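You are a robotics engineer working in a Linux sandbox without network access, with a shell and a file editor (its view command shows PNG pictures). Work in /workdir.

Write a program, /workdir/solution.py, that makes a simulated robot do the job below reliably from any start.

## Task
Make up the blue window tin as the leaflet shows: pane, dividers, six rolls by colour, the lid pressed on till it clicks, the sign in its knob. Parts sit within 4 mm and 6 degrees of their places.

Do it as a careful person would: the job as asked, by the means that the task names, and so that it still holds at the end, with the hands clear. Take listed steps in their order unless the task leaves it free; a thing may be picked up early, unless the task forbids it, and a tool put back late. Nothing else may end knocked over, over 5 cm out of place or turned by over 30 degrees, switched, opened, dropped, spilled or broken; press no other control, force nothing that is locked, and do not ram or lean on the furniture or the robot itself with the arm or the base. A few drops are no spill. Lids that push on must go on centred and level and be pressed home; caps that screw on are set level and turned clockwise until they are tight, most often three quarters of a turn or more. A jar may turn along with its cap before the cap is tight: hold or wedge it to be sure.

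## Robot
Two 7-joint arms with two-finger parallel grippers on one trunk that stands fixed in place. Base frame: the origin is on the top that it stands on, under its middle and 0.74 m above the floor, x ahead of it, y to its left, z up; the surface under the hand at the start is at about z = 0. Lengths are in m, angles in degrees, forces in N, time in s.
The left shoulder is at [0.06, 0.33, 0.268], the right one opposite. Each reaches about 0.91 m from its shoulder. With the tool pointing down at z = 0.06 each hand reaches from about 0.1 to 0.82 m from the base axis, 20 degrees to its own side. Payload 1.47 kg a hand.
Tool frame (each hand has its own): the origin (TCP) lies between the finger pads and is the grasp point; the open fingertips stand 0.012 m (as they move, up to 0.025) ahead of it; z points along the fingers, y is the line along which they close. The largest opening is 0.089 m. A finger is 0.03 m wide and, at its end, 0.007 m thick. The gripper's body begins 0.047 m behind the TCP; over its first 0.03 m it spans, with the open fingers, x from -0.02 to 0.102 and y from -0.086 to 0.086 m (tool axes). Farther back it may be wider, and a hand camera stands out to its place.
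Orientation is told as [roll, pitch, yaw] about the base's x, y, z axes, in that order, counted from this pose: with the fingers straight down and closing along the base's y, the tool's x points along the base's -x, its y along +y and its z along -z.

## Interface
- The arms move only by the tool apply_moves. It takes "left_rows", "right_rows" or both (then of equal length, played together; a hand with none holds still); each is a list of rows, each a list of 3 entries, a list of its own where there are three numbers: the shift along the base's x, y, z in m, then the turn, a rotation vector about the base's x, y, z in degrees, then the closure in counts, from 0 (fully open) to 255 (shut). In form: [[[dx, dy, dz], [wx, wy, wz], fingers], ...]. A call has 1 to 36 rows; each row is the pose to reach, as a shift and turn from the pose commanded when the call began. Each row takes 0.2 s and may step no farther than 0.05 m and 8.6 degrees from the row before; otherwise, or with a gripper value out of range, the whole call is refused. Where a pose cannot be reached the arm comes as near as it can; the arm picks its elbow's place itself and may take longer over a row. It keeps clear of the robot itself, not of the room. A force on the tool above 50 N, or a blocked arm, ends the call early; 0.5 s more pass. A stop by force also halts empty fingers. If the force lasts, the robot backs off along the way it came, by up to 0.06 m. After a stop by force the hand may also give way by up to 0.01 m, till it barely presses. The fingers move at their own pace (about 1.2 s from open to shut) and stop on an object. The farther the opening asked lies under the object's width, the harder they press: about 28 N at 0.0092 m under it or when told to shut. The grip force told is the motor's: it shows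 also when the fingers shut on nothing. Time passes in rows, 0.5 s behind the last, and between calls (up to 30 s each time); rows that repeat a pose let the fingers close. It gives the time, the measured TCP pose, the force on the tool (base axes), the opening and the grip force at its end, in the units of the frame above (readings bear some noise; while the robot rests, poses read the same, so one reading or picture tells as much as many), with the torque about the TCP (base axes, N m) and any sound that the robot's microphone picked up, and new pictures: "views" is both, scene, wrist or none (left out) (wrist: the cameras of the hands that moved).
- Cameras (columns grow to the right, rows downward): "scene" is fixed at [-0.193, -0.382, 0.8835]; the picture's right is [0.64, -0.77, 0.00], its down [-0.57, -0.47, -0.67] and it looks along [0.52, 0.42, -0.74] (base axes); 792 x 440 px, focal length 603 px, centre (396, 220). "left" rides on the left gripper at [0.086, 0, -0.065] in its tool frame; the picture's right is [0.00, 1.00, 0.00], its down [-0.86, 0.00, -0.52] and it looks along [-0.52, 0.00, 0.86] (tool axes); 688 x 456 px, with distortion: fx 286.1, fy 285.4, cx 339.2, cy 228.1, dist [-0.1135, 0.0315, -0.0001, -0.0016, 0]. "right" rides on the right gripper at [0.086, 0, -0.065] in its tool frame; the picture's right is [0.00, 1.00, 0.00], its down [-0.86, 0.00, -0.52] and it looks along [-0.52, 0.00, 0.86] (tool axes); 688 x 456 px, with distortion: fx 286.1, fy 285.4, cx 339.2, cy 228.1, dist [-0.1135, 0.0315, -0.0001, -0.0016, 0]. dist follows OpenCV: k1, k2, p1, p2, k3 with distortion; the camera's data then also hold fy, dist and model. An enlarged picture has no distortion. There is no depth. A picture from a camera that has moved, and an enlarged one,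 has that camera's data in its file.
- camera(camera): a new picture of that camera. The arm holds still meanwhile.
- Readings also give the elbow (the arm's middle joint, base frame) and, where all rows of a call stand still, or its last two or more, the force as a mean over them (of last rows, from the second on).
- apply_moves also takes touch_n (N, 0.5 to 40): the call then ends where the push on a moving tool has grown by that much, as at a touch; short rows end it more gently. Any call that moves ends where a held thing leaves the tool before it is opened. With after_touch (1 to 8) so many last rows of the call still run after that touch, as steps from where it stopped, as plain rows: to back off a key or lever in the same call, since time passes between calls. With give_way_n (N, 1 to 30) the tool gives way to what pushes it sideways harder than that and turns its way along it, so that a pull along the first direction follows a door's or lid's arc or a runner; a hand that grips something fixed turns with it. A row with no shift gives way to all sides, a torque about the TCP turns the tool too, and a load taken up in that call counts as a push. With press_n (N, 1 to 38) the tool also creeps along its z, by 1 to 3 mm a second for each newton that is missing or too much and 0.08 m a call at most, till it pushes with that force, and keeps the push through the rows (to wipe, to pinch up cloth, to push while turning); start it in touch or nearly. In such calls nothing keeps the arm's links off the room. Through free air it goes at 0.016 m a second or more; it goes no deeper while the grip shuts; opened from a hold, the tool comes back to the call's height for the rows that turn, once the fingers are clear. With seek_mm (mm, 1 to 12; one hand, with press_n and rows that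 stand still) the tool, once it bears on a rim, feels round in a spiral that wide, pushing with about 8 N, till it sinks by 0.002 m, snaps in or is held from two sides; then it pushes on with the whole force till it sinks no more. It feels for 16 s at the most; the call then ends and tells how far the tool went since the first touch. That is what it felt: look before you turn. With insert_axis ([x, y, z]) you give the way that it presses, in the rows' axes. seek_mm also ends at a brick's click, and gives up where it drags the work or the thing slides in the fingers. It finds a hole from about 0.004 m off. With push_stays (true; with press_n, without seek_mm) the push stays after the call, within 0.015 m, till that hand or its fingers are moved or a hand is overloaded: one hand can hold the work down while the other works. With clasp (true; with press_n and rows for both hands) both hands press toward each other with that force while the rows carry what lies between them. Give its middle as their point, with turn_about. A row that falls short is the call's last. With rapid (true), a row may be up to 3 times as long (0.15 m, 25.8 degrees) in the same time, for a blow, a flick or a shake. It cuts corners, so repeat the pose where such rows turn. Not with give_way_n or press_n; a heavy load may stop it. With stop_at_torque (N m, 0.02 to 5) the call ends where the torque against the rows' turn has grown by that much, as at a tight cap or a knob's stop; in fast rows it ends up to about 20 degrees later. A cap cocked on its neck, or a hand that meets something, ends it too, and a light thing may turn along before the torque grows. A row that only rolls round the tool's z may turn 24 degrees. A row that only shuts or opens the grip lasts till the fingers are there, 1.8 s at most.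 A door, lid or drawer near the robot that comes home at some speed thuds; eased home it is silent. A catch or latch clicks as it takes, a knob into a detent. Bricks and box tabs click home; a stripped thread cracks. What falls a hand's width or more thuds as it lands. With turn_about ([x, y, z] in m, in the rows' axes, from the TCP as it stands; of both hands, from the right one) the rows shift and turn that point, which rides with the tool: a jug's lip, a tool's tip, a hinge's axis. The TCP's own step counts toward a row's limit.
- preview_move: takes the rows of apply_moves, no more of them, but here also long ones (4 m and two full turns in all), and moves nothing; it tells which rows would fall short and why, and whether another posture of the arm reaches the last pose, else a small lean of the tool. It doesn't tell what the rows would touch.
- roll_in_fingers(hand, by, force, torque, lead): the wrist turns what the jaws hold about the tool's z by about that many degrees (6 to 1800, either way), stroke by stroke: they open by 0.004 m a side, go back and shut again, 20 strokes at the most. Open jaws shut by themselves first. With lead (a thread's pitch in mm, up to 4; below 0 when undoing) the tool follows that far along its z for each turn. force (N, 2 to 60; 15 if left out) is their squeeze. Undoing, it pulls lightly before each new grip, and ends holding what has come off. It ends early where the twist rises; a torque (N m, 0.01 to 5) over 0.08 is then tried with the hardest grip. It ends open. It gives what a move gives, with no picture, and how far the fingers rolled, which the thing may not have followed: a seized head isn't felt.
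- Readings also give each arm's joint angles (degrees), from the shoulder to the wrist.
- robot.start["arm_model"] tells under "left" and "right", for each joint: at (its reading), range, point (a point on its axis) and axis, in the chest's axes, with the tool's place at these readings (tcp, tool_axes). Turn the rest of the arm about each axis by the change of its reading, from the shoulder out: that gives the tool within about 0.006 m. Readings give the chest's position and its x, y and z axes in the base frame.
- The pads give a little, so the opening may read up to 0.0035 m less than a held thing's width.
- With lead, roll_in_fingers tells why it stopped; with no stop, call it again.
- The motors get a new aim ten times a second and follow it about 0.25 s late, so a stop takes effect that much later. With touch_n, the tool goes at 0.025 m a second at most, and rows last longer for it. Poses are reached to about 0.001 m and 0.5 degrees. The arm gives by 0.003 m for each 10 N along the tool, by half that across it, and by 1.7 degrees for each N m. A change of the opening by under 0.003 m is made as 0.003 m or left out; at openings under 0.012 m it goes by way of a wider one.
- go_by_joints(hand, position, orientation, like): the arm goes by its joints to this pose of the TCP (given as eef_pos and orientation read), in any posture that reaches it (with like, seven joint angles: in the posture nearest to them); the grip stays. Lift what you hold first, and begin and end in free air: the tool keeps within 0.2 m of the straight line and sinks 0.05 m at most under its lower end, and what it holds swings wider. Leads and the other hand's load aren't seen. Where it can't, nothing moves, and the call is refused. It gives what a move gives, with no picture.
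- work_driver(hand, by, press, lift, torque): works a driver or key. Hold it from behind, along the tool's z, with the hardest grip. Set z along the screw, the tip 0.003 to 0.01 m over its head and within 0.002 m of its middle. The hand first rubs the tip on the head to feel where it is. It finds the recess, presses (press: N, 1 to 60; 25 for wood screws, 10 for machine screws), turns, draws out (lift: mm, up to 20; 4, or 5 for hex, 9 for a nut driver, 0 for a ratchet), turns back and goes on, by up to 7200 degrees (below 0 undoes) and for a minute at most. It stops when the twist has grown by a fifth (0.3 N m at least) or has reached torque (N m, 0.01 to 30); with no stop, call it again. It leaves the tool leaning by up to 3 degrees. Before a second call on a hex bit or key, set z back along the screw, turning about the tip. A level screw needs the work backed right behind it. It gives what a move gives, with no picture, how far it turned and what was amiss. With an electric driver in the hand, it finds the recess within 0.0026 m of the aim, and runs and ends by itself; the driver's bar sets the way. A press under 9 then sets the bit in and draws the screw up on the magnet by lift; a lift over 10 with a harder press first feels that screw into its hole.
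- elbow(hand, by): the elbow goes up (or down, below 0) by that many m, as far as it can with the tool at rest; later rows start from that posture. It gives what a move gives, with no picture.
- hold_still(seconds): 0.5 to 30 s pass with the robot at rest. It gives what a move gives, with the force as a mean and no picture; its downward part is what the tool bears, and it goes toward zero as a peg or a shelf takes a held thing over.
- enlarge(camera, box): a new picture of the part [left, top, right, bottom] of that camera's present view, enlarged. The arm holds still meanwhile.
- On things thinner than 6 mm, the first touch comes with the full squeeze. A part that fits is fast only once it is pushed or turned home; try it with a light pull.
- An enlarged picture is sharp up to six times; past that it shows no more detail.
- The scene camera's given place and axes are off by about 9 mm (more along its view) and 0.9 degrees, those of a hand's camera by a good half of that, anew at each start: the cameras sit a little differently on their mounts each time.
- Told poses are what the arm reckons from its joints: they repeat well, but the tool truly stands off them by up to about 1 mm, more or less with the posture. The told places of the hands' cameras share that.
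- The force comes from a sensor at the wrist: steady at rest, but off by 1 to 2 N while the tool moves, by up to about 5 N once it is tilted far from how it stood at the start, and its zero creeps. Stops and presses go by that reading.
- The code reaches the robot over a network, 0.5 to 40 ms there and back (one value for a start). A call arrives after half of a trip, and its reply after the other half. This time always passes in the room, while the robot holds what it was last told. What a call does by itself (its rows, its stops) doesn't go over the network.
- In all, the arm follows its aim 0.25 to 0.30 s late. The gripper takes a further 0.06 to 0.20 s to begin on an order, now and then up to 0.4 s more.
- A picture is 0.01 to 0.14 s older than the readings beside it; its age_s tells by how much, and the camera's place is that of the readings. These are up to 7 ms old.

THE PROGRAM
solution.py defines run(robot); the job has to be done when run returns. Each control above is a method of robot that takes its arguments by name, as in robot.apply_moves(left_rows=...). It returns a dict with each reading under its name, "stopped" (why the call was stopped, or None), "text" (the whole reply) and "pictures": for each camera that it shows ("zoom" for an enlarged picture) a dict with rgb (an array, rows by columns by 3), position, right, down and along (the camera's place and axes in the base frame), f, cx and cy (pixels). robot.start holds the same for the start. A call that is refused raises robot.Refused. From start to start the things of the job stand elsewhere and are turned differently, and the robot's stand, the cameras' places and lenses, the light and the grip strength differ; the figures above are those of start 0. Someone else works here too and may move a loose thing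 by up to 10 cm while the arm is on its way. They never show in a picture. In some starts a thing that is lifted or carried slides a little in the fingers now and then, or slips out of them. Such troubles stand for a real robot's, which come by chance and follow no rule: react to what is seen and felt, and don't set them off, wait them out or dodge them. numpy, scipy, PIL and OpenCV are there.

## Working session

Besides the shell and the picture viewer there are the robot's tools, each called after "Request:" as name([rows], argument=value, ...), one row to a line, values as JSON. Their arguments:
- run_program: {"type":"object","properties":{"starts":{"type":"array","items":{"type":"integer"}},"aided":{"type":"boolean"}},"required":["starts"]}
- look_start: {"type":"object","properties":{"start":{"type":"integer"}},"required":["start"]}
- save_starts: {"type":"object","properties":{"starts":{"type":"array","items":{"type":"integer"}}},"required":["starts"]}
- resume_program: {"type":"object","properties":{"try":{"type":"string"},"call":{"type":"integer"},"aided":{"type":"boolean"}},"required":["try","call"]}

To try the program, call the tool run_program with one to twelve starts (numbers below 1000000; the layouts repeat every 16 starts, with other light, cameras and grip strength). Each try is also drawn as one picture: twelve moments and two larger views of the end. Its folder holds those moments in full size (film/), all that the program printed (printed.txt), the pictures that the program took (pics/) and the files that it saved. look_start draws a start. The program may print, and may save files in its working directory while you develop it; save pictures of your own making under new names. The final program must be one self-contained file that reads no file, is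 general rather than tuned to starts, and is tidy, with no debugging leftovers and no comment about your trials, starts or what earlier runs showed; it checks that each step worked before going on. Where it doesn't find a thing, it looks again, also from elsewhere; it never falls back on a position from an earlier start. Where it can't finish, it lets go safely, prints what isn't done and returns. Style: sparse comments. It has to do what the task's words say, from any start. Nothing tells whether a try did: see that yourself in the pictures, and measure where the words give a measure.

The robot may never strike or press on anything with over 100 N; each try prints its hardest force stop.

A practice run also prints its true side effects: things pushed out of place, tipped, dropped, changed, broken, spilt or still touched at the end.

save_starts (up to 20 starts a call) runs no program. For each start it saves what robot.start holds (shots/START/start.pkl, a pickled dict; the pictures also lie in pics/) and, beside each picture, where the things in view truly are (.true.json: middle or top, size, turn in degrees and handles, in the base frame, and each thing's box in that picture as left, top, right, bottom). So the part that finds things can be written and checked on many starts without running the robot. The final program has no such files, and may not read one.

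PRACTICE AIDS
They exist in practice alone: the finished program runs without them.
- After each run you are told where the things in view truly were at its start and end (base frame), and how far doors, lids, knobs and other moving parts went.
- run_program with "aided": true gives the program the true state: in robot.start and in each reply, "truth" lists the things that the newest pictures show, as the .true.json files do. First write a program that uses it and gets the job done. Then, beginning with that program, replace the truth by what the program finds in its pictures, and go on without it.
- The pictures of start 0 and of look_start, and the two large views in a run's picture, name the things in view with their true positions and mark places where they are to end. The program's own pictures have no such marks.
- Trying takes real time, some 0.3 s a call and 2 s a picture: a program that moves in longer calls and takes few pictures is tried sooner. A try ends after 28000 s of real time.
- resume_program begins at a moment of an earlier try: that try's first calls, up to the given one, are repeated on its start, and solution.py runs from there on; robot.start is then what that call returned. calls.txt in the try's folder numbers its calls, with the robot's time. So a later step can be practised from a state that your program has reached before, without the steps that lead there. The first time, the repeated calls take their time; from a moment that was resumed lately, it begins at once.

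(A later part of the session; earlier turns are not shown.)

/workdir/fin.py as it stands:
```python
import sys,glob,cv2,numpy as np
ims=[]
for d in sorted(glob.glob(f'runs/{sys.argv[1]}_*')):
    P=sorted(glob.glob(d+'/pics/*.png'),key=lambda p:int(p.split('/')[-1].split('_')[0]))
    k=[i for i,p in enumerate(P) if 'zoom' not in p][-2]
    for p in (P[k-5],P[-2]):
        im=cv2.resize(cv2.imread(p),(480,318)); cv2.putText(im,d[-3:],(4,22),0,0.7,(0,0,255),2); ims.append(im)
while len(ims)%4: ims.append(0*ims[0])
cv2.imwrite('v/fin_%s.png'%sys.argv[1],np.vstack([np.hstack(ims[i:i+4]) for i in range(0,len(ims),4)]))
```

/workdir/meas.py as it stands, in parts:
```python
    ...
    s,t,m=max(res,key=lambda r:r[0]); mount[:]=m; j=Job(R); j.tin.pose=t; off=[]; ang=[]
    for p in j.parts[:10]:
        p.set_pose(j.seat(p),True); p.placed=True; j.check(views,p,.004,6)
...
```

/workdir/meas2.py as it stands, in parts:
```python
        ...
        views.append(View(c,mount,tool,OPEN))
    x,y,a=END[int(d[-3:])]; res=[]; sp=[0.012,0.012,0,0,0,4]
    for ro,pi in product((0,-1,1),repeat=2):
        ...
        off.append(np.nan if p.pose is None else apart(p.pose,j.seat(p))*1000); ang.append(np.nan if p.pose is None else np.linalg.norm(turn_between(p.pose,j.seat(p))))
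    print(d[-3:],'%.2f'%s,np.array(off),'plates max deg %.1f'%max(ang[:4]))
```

Request:
run_program(starts=[73000,181609,264042,350011,471100,598515,720004,913327])

```text
start 73000: the program ran to its end; ended at 1365 s after 709 calls; force stops 0; side effects: none; picture: runs/046_start73000/film.png
truly, at the start (base frame, m): blue window tin middle [0.24, -0.13, 0.045], turned 12.0 degrees; window pane middle [0.485, 0.169, 0.05], turned -89.0 degrees; long divider middle [0.435, 0.168, 0.036], turned -89.0 degrees; short divider middle [0.336, 0.137, 0.036], turned -89.0 degrees; short divider middle [0.385, 0.198, 0.036], turned -89.0 degrees; yellow sign middle [0.285, 0.167, 0.036], turned -89.0 degrees; white cracker roll middle [0.432, -0.372, 0.057], turned -79.0 degrees; white cracker roll middle [0.607, -0.449, 0.025], turned -91.0 degrees; pink cracker roll middle [0.433, -0.457, 0.057], turned -39.0 degrees; pink cracker roll middle [0.512, -0.285, 0.057], turned -119.0 degrees; green cracker roll middle [0.43, -0.287, 0.057], turned -119.0 degrees; green cracker roll middle [0.514, -0.37, 0.057], turned -79.0 degrees; blue tin lid middle [0.3, -0.374, 0.038], turned -89.0 degrees; cracker tin leaflet middle [0.648, -0.041, 0.133], turned -88.0 degrees; roll board middle [0.38, -0.373, 0.004], turned -89.0 degrees; slotted board middle [0.385, 0.168, 0.011], turned -89.0 degrees
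truly, at the end (base frame, m): blue window tin middle [0.24, -0.13, 0.045], turned 12.0 degrees; window pane middle [0.256, -0.201, 0.046], turned 13.0 degrees; short divider middle [0.275, -0.12, 0.032], turned -78.0 degrees; yellow sign middle [0.24, -0.132, 0.151], turned 13.0 degrees; white cracker roll middle [0.179, -0.179, 0.053], turned 100.0 degrees; pink cracker roll middle [0.247, -0.162, 0.053], turned -19.0 degrees; green cracker roll middle [0.317, -0.147, 0.053], turned 24.0 degrees; blue tin lid middle [0.24, -0.131, 0.108], turned 12.0 degrees; slotted board middle [0.383, 0.168, 0.011], turned -88.0 degrees; roll board middle [0.38, -0.373, 0.004], turned -89.0 degrees
Trying again: there is no way to the white roll's seat.
The tin is made up.

start 181609: the program ran to its end; ended at 1869 s after 1017 calls; force stops 0; side effects: none; picture: runs/046_start181609/film.png
truly, at the start (base frame, m): blue window tin middle [0.217, -0.15, 0.045], turned 115.0 degrees; window pane middle [0.45, 0.173, 0.05], turned -88.0 degrees; long divider middle [0.4, 0.171, 0.036], turned -88.0 degrees; short divider middle [0.301, 0.138, 0.036], turned -88.0 degrees; short divider middle [0.349, 0.2, 0.036], turned -88.0 degrees; yellow sign middle [0.25, 0.166, 0.036], turned -88.0 degrees; white cracker roll middle [0.404, -0.441, 0.057], turned -76.0 degrees; white cracker roll middle [0.492, -0.52, 0.057], turned -36.0 degrees; pink cracker roll middle [0.41, -0.525, 0.057], turned -36.0 degrees; pink cracker roll middle [0.484, -0.249, 0.049], turned -30.0 degrees; green cracker roll middle [0.399, -0.356, 0.057], turned -116.0 degrees; green cracker roll middle [0.486, -0.435, 0.057], turned -76.0 degrees; blue tin lid middle [0.237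, -0.485, 0.037], turned -90.0 degrees; cracker tin leaflet middle [0.624, -0.091, 0.133], turned -88.0 degrees; roll board middle [0.353, -0.444, 0.004], turned -86.0 degrees; slotted board middle [0.35, 0.17, 0.011], turned -88.0 degrees
truly, at the end (base frame, m): blue window tin middle [0.221, -0.149, 0.045], turned 115.0 degrees; yellow sign middle [0.222, -0.148, 0.151], turned -66.0 degrees; blue tin lid middle [0.222, -0.149, 0.108], turned 114.0 degrees; slotted board middle [0.351, 0.17, 0.011], turned -88.0 degrees; roll board middle [0.353, -0.444, 0.004], turned -86.0 degrees
Trying again: the white roll seems to have been moved.
Trying again: the white roll is not where it was.
Trying again: the hand met something beside the green roll.
Trying again: the hand met something beside the green roll.
The tin is made up.

start 264042: the program ran to its end; ended at 1526 s after 789 calls; force stops 0; side effects: none; picture: runs/046_start264042/film.png
truly, at the start (base frame, m): blue window tin middle [0.264, 0.186, 0.045], turned 109.0 degrees; window pane middle [0.486, 0.448, 0.05], turned -98.0 degrees; long divider middle [0.437, 0.455, 0.036], turned -98.0 degrees; short divider middle [0.333, 0.438, 0.036], turned -98.0 degrees; short divider middle [0.391, 0.491, 0.036], turned -98.0 degrees; yellow sign middle [0.288, 0.475, 0.036], turned -98.0 degrees; white cracker roll middle [0.388, -0.157, 0.057], turned -84.0 degrees; white cracker roll middle [0.57, -0.303, 0.025], turned -98.0 degrees; pink cracker roll middle [0.379, -0.281, 0.057], turned 9.0 degrees; pink cracker roll middle [0.476, -0.078, 0.057], turned -124.0 degrees; green cracker roll middle [0.382, -0.056, 0.057], turned -134.0 degrees; green cracker roll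 middle [0.561, -0.251, 0.025], turned -98.0 degrees; blue tin lid middle [0.21, -0.143, 0.038], turned 71.0 degrees; slotted board middle [0.387, 0.462, 0.011], turned -98.0 degrees; cracker tin leaflet middle [0.627, 0.192, 0.133], turned -94.0 degrees; roll board middle [0.337, -0.153, 0.004], turned -94.0 degrees
truly, at the end (base frame, m): blue window tin middle [0.265, 0.193, 0.045], turned 110.0 degrees; yellow sign middle [0.267, 0.194, 0.151], turned 110.0 degrees; blue tin lid middle [0.267, 0.193, 0.108], turned 110.0 degrees; roll board middle [0.337, -0.153, 0.004], turned -94.0 degrees; slotted board middle [0.386, 0.462, 0.011], turned -97.0 degrees
The tin is made up.

start 350011: the program ran to its end; ended at 1360 s after 742 calls; force stops 0; side effects: none; picture: runs/046_start350011/film.png
truly, at the start (base frame, m): blue window tin middle [0.225, 0.076, 0.045], turned 165.0 degrees; window pane middle [0.387, 0.421, 0.05], turned -79.0 degrees; long divider middle [0.338, 0.411, 0.036], turned -79.0 degrees; short divider middle [0.245, 0.362, 0.036], turned -79.0 degrees; short divider middle [0.283, 0.431, 0.036], turned -79.0 degrees; yellow sign middle [0.191, 0.382, 0.036], turned -79.0 degrees; white cracker roll middle [0.394, -0.194, 0.057], turned -75.0 degrees; white cracker roll middle [0.513, -0.371, 0.025], turned 8.0 degrees; pink cracker roll middle [0.402, -0.279, 0.057], turned -35.0 degrees; pink cracker roll middle [0.468, -0.102, 0.057], turned -115.0 degrees; green cracker roll middle [0.386, -0.11, 0.057], turned -115.0 degrees; green cracker roll middle [0.476, -0.187, 0.057], turned -75.0 degrees; blue tin lid middle [0.263, -0.206, 0.038], turned -85.0 degrees; cracker tin leaflet middle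 [0.583, 0.134, 0.133], turned -85.0 degrees; roll board middle [0.342, -0.199, 0.004], turned -85.0 degrees
truly, at the end (base frame, m): blue window tin middle [0.225, 0.077, 0.045], turned 165.0 degrees; window pane middle [0.244, 0.147, 0.046], turned 165.0 degrees; long divider middle [0.224, 0.075, 0.032], turned 165.0 degrees; short divider middle [0.19, 0.084, 0.032], turned -105.0 degrees; short divider middle [0.259, 0.065, 0.032], turned 75.0 degrees; yellow sign middle [0.225, 0.079, 0.151], turned 164.0 degrees; white cracker roll middle [0.285, 0.023, 0.053], turned -20.0 degrees; white cracker roll middle [0.303, 0.088, 0.053], turned 63.0 degrees; pink cracker roll middle [0.233, 0.11, 0.053], turned -79.0 degrees; green cracker roll middle [0.163, 0.126, 0.053], turned -76.0 degrees; blue tin lid middle [0.225, 0.078, 0.108], turned 165.0 degrees; slotted board middle [0.287, 0.401, 0.011], turned -79.0 degrees; roll board middle [0.342, -0.199, 0.004], turned -85.0 degrees
The tin is made up.

start 471100: the program ran to its end; ended at 1419 s after 751 calls; force stops 0; side effects: none; picture: runs/046_start471100/film.png
truly, at the start (base frame, m): blue window tin middle [0.273, 0.016, 0.045], turned 166.0 degrees; window pane middle [0.413, 0.335, 0.05], turned -86.0 degrees; long divider middle [0.363, 0.332, 0.036], turned -86.0 degrees; short divider middle [0.265, 0.296, 0.036], turned -86.0 degrees; short divider middle [0.311, 0.359, 0.036], turned -86.0 degrees; yellow sign middle [0.213, 0.322, 0.036], turned -86.0 degrees; white cracker roll middle [0.403, -0.309, 0.057], turned -168.0 degrees; white cracker roll middle [0.524, -0.447, 0.025], turned 2.0 degrees; pink cracker roll middle [0.431, -0.476, 0.025],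 turned -2.0 degrees; pink cracker roll middle [0.491, -0.141, 0.057], turned 100.0 degrees; green cracker roll middle [0.413, -0.198, 0.057], turned -137.0 degrees; green cracker roll middle [0.522, -0.221, 0.057], turned 59.0 degrees; blue tin lid middle [0.239, -0.245, 0.036], turned 104.0 degrees; roll board middle [0.37, -0.266, 0.004], turned -84.0 degrees; cracker tin leaflet middle [0.605, 0.071, 0.133], turned -84.0 degrees; slotted board middle [0.313, 0.329, 0.011], turned -86.0 degrees
truly, at the end (base frame, m): blue window tin middle [0.274, 0.016, 0.045], turned 167.0 degrees; yellow sign middle [0.275, 0.017, 0.151], turned -13.0 degrees; blue tin lid middle [0.275, 0.017, 0.108], turned -13.0 degrees; slotted board middle [0.313, 0.329, 0.011], turned -86.0 degrees; roll board middle [0.37, -0.266, 0.004], turned -84.0 degrees
The tin is made up.

start 598515: the program ran to its end; ended at 1235 s after 673 calls; force stops 0; side effects: none; picture: runs/046_start598515/film.png
truly, at the start (base frame, m): blue window tin middle [0.225, 0.0, 0.045], turned -155.0 degrees; window pane middle [0.433, 0.293, 0.05], turned -85.0 degrees; long divider middle [0.384, 0.288, 0.036], turned -85.0 degrees; short divider middle [0.287, 0.249, 0.036], turned -85.0 degrees; short divider middle [0.331, 0.313, 0.036], turned -85.0 degrees; yellow sign middle [0.234, 0.274, 0.036], turned -85.0 degrees; white cracker roll middle [0.41, -0.309, 0.057], turned -65.0 degrees; white cracker roll middle [0.512, -0.37, 0.057], turned -25.0 degrees; pink cracker roll middle [0.432, -0.391, 0.057], turned -25.0 degrees; pink cracker roll middle [0.496, -0.099, 0.049], turned 6.0 degrees; green cracker roll middle [0.388, -0.227, 0.057], turned -105.0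 degrees; green cracker roll middle [0.489, -0.287, 0.057], turned -65.0 degrees; blue tin lid middle [0.283, -0.343, 0.038], turned -75.0 degrees; cracker tin leaflet middle [0.612, 0.076, 0.133], turned -83.0 degrees; roll board middle [0.36, -0.322, 0.004], turned -75.0 degrees; slotted board middle [0.334, 0.283, 0.011], turned -85.0 degrees
truly, at the end (base frame, m): blue window tin middle [0.226, 0.0, 0.045], turned -155.0 degrees; yellow sign middle [0.225, 0.001, 0.151], turned 24.0 degrees; blue tin lid middle [0.225, 0.001, 0.108], turned 25.0 degrees; roll board middle [0.36, -0.322, 0.004], turned -75.0 degrees; slotted board middle [0.333, 0.283, 0.011], turned -85.0 degrees
The tin is made up.

start 720004: the program ran to its end; ended at 1518 s after 837 calls; force stops 0; side effects: none; picture: runs/046_start720004/film.png
truly, at the start (base frame, m): blue window tin middle [0.212, -0.036, 0.045], turned -12.0 degrees; window pane middle [0.399, 0.305, 0.05], turned -88.0 degrees; long divider middle [0.349, 0.303, 0.036], turned -88.0 degrees; short divider middle [0.251, 0.269, 0.036], turned -88.0 degrees; short divider middle [0.298, 0.331, 0.036], turned -88.0 degrees; yellow sign middle [0.199, 0.296, 0.036], turned -88.0 degrees; white cracker roll middle [0.402, -0.305, 0.057], turned -71.0 degrees; white cracker roll middle [0.53, -0.477, 0.025], turned 10.0 degrees; pink cracker roll middle [0.415, -0.389, 0.057], turned -31.0 degrees; pink cracker roll middle [0.47, -0.209, 0.057], turned -111.0 degrees; green cracker roll middle [0.389, -0.221, 0.057], turned -111.0 degrees; green cracker roll middle [0.495, -0.293, 0.057], turned -44.0 degrees; blue tin lid middle [0.271, -0.325, 0.038], turned -81.0 degrees; roll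 board middle [0.35, -0.313, 0.004], turned -81.0 degrees; cracker tin leaflet middle [0.585, 0.019, 0.133], turned -84.0 degrees; slotted board middle [0.299, 0.301, 0.011], turned -88.0 degrees
truly, at the end (base frame, m): blue window tin middle [0.214, -0.036, 0.045], turned -11.0 degrees; window pane middle [0.199, -0.107, 0.046], turned -12.0 degrees; long divider middle [0.214, -0.034, 0.032], turned -12.0 degrees; short divider middle [0.178, -0.026, 0.032], turned -102.0 degrees; short divider middle [0.249, -0.041, 0.032], turned -102.0 degrees; yellow sign middle [0.212, -0.037, 0.151], turned -12.0 degrees; white cracker roll middle [0.137, -0.056, 0.053], turned -48.0 degrees; pink cracker roll middle [0.209, -0.068, 0.053], turned 46.0 degrees; green cracker roll middle [0.28, -0.08, 0.053], turned 40.0 degrees; blue tin lid middle [0.214, -0.037, 0.108], turned -11.0 degrees; slotted board middle [0.298, 0.301, 0.011], turned -88.0 degrees; roll board middle [0.35, -0.313, 0.004], turned -81.0 degrees
Trying again: the hand met something beside the white roll.
The tin is made up.

start 913327: the program ran to its end; ended at 1421 s after 755 calls; force stops 0; side effects: none; picture: runs/046_start913327/film.png
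truly, at the start (base frame, m): blue window tin middle [0.269, 0.061, 0.045], turned -170.0 degrees; window pane middle [0.494, 0.342, 0.05], turned -82.0 degrees; long divider middle [0.445, 0.334, 0.036], turned -82.0 degrees; short divider middle [0.35, 0.29, 0.036], turned -82.0 degrees; short divider middle [0.391, 0.357, 0.036], turned -82.0 degrees; yellow sign middle [0.296, 0.312, 0.036], turned -82.0 degrees; white cracker roll middle [0.433, -0.271, 0.057], turned -80.0 degrees; white cracker roll middle [0.544, -0.379, 0.057], turned -52.0 degrees; pink cracker roll middle [0.433, -0.356, 0.057], turned -40.0 degrees; pink cracker roll middle [0.509, -0.07, 0.025], turned 1.0 degrees; green cracker roll middle [0.438, -0.199, 0.057], turned -175.0 degrees; green cracker roll middle [0.515, -0.27, 0.057], turned -80.0 degrees; blue tin lid middle [0.301, -0.271, 0.038], turned -90.0 degrees; roll board middle [0.381, -0.271, 0.004], turned -90.0 degrees; cracker tin leaflet middle [0.65, 0.04, 0.133], turned -90.0 degrees; slotted board middle [0.395, 0.327, 0.011], turned -82.0 degrees
truly, at the end (base frame, m): blue window tin middle [0.269, 0.062, 0.045], turned -170.0 degrees; yellow sign middle [0.269, 0.064, 0.151], turned 10.0 degrees; blue tin lid middle [0.269, 0.064, 0.108], turned -170.0 degrees; roll board middle [0.381, -0.271, 0.004], turned -90.0 degrees; slotted board middle [0.394, 0.327, 0.011], turned -81.0 degrees
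Trying again: the long divider is not in the fingers.
The tin is made up.
```

```bash
cd /workdir; sed -i "s/\]\[11\]+8/][14]+8/" meas2.py && python3 meas2.py; sed -e "s/04\[45\]_/046_/" -e "s/int(d\[-3:\])/int(d.split('start')[1])/" -e "s/print(d\[-3:\]/print(d.split('start')[1]/" -e "s/^END={/END={73000:(.24,-.13,12),181609:(.221,-.149,115),264042:(.265,.193,110),350011:(.225,.077,165),471100:(.274,.016,167),598515:(.226,0,-155),720004:(.214,-.036,-11),913327:(.269,.062,-170),/" meas.py > meas3.py; python3 meas3.py; sed -i "s/d\[-3:\]/d.split('start')[1]/" fin.py; python3 fin.py 046; cmp solution.py runs/046_start73000/solution.py && echo same-as-run
```

```text
502 0.93 [0.2 0.7 0.1 0.7] plates max deg 0.4
514 0.95 [0.4 0.9 0.6 0.4] plates max deg 0.3
515 0.95 [0.  0.1 0.4 0.1] plates max deg 0.2
517 0.89 [0.1 0.7 0.7 0.1] plates max deg 0.4
181609 0.64 [nan nan nan nan nan nan nan nan nan nan] plates max deg nan
264042 0.84 [0.3 0.7 0.7 0.5 0.6 1.  0.9 0.8 0.9 1.2] plates max deg 0.7
350011 0.87 [0.2 0.9 0.2 0.1 1.1 1.4 1.  1.5 0.6 0.9] plates max deg 0.8
471100 0.83 [0.  0.4 0.  0.1 0.9 1.4 0.4 1.9 0.6 0.5] plates max deg 0.4
598515 0.88 [0.3 nan 0.2 0.1 0.5 0.8 0.7 0.3 1.7 1.5] plates max deg 0.4
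720004 0.79 [0.3 0.5 1.  0.4 1.  1.8 0.3 1.2 2.  2.1] plates max deg 0.7
73000 0.84 [0.5 0.3 0.1 0.4 1.  2.4 0.1 0.9 1.  0.5] plates max deg 0.9
913327 0.89 [0.  0.7 0.2 0.  0.3 0.3 0.4 0.8 0.3 0.3] plates max deg 0.5
same-as-run
```

View /workdir/v/fin_046.png

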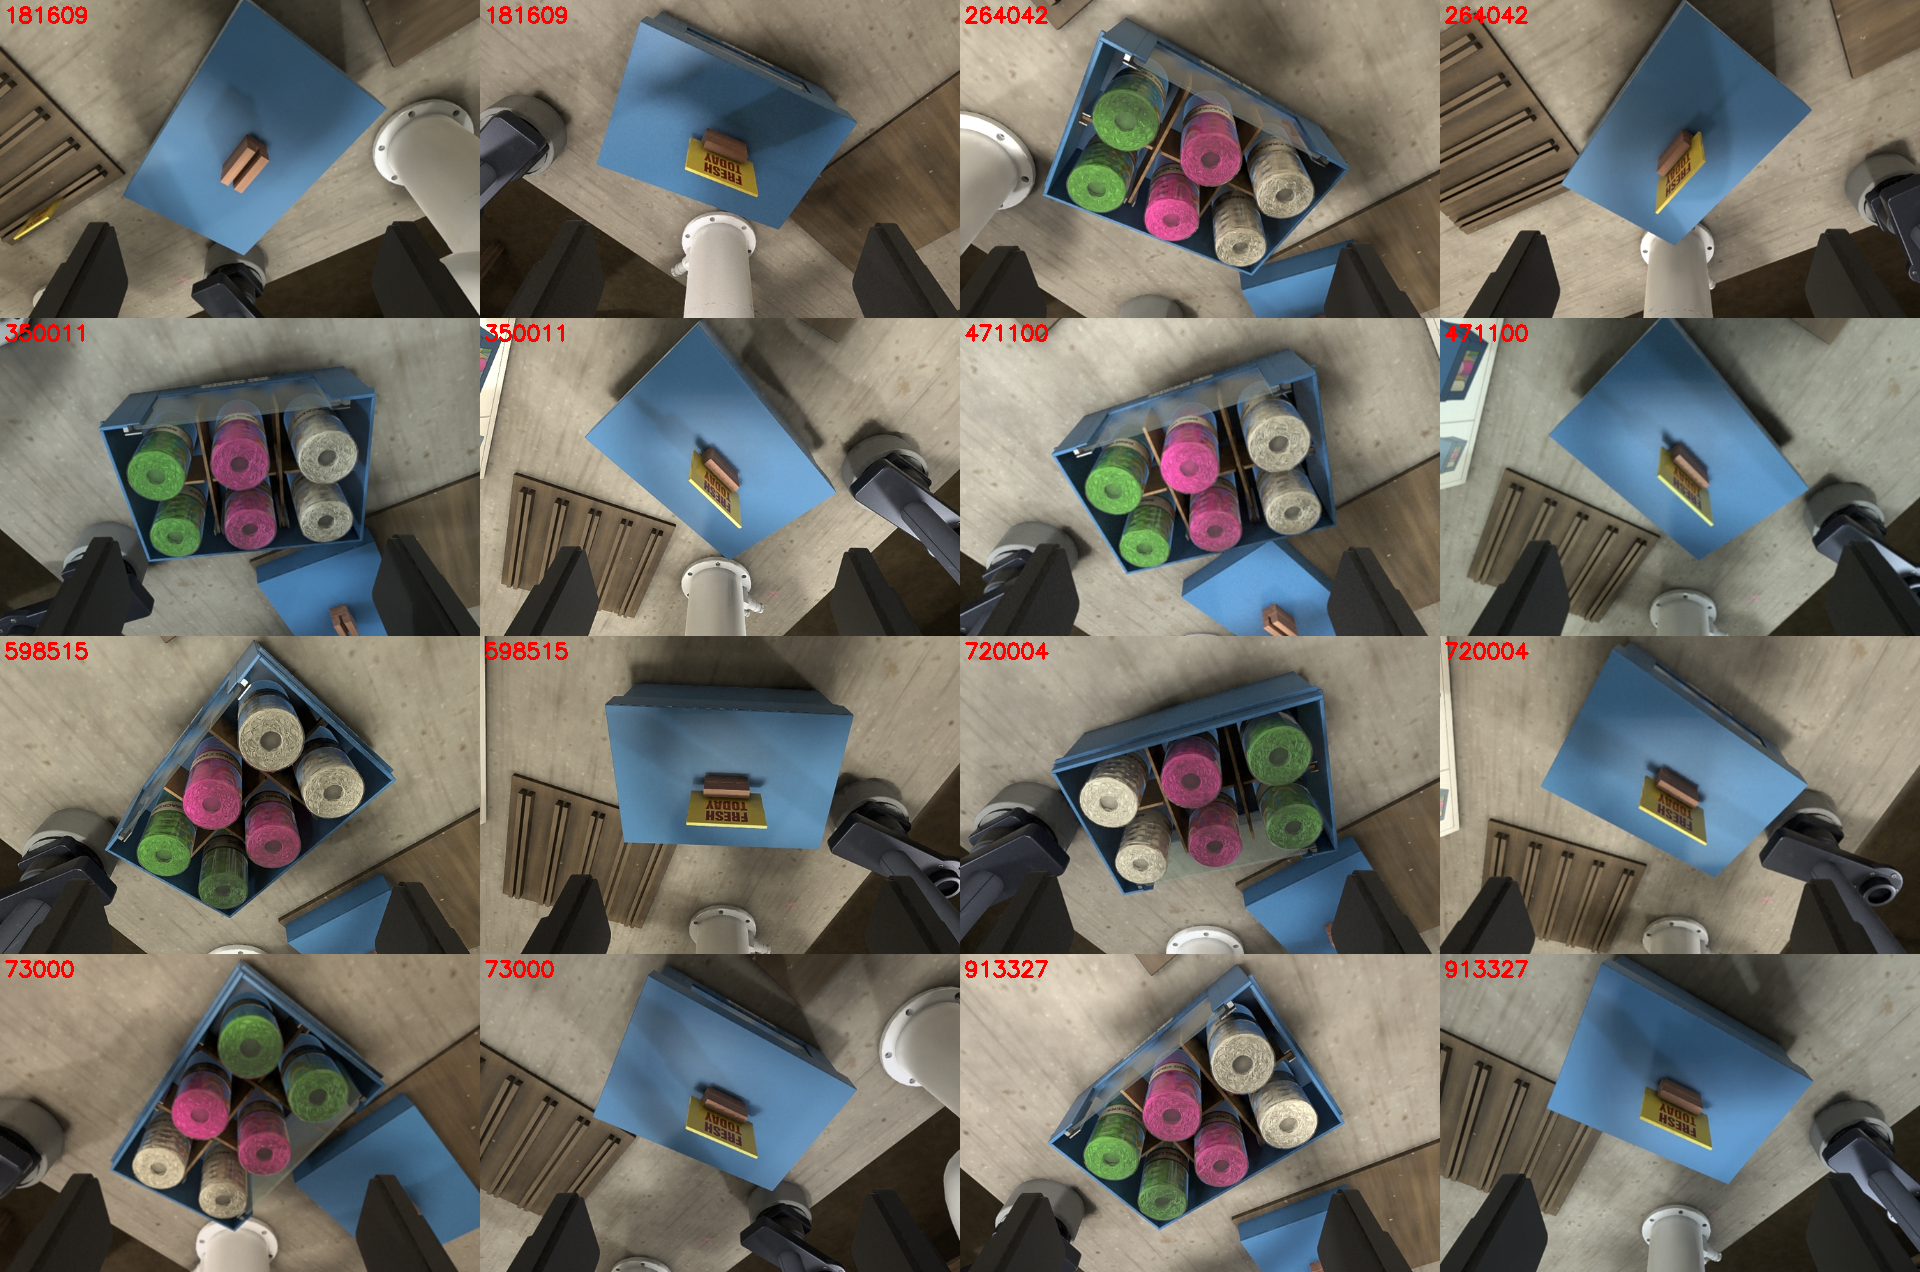

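```bash
cd /workdir && for k in -3 -4; do sed -e "s/046_\*/046_start181609/" -e "s/\]\[-2\]/][$k]/" meas3.py > meas4.py; python3 meas4.py; done; sed -e "s/046_\*/046_start598515/" -e "s/\]\[-2\]/][14]+8/" -e "s/j.parts\[:10\]/j.parts[:4]/" meas3.py > meas4.py; python3 meas4.py; python3 - <<'E'
import glob,cv2,numpy as np
P=sorted(glob.glob('runs/046_start181609/pics/*.png'),key=lambda p:int(p.split('/')[-1].split('_')[0]))
K=[i for i,p in enumerate(P) if 'zoom' not in p]
ims=[cv2.resize(cv2.imread(p),(400,265)) for p in (P[K[-3]-5],P[K[-3]],P[K[-2]],P[K[-1]-5],P[K[-1]],P[-1])]
cv2.imwrite('v/b181609.png',np.vstack([np.hstack(ims[:3]),np.hstack(ims[3:])]))
E
```

```text
181609 0.88 [0.6 1.3 0.5 0.6 1.4 1.7 1.1 0.4 0.8 1.3] plates max deg 0.3
181609 0.88 [0.6 1.3 0.4 0.6 1.4 1.7 1.1 0.4 0.9 2.9] plates max deg 0.3
598515 0.94 [0.  0.2 0.2 0. ] plates max deg 0.4
```

View /workdir/v/b181609.png

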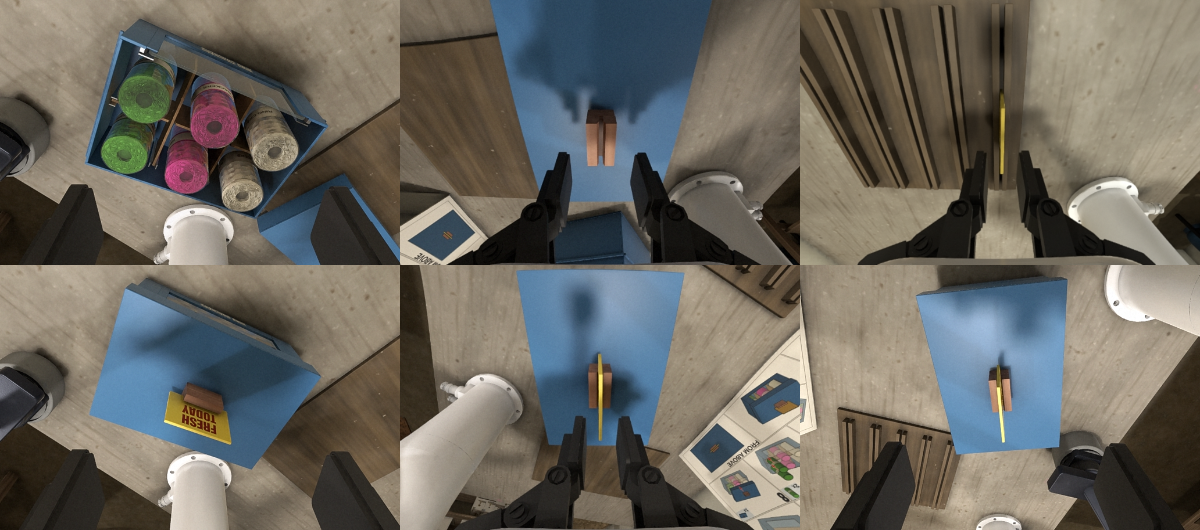

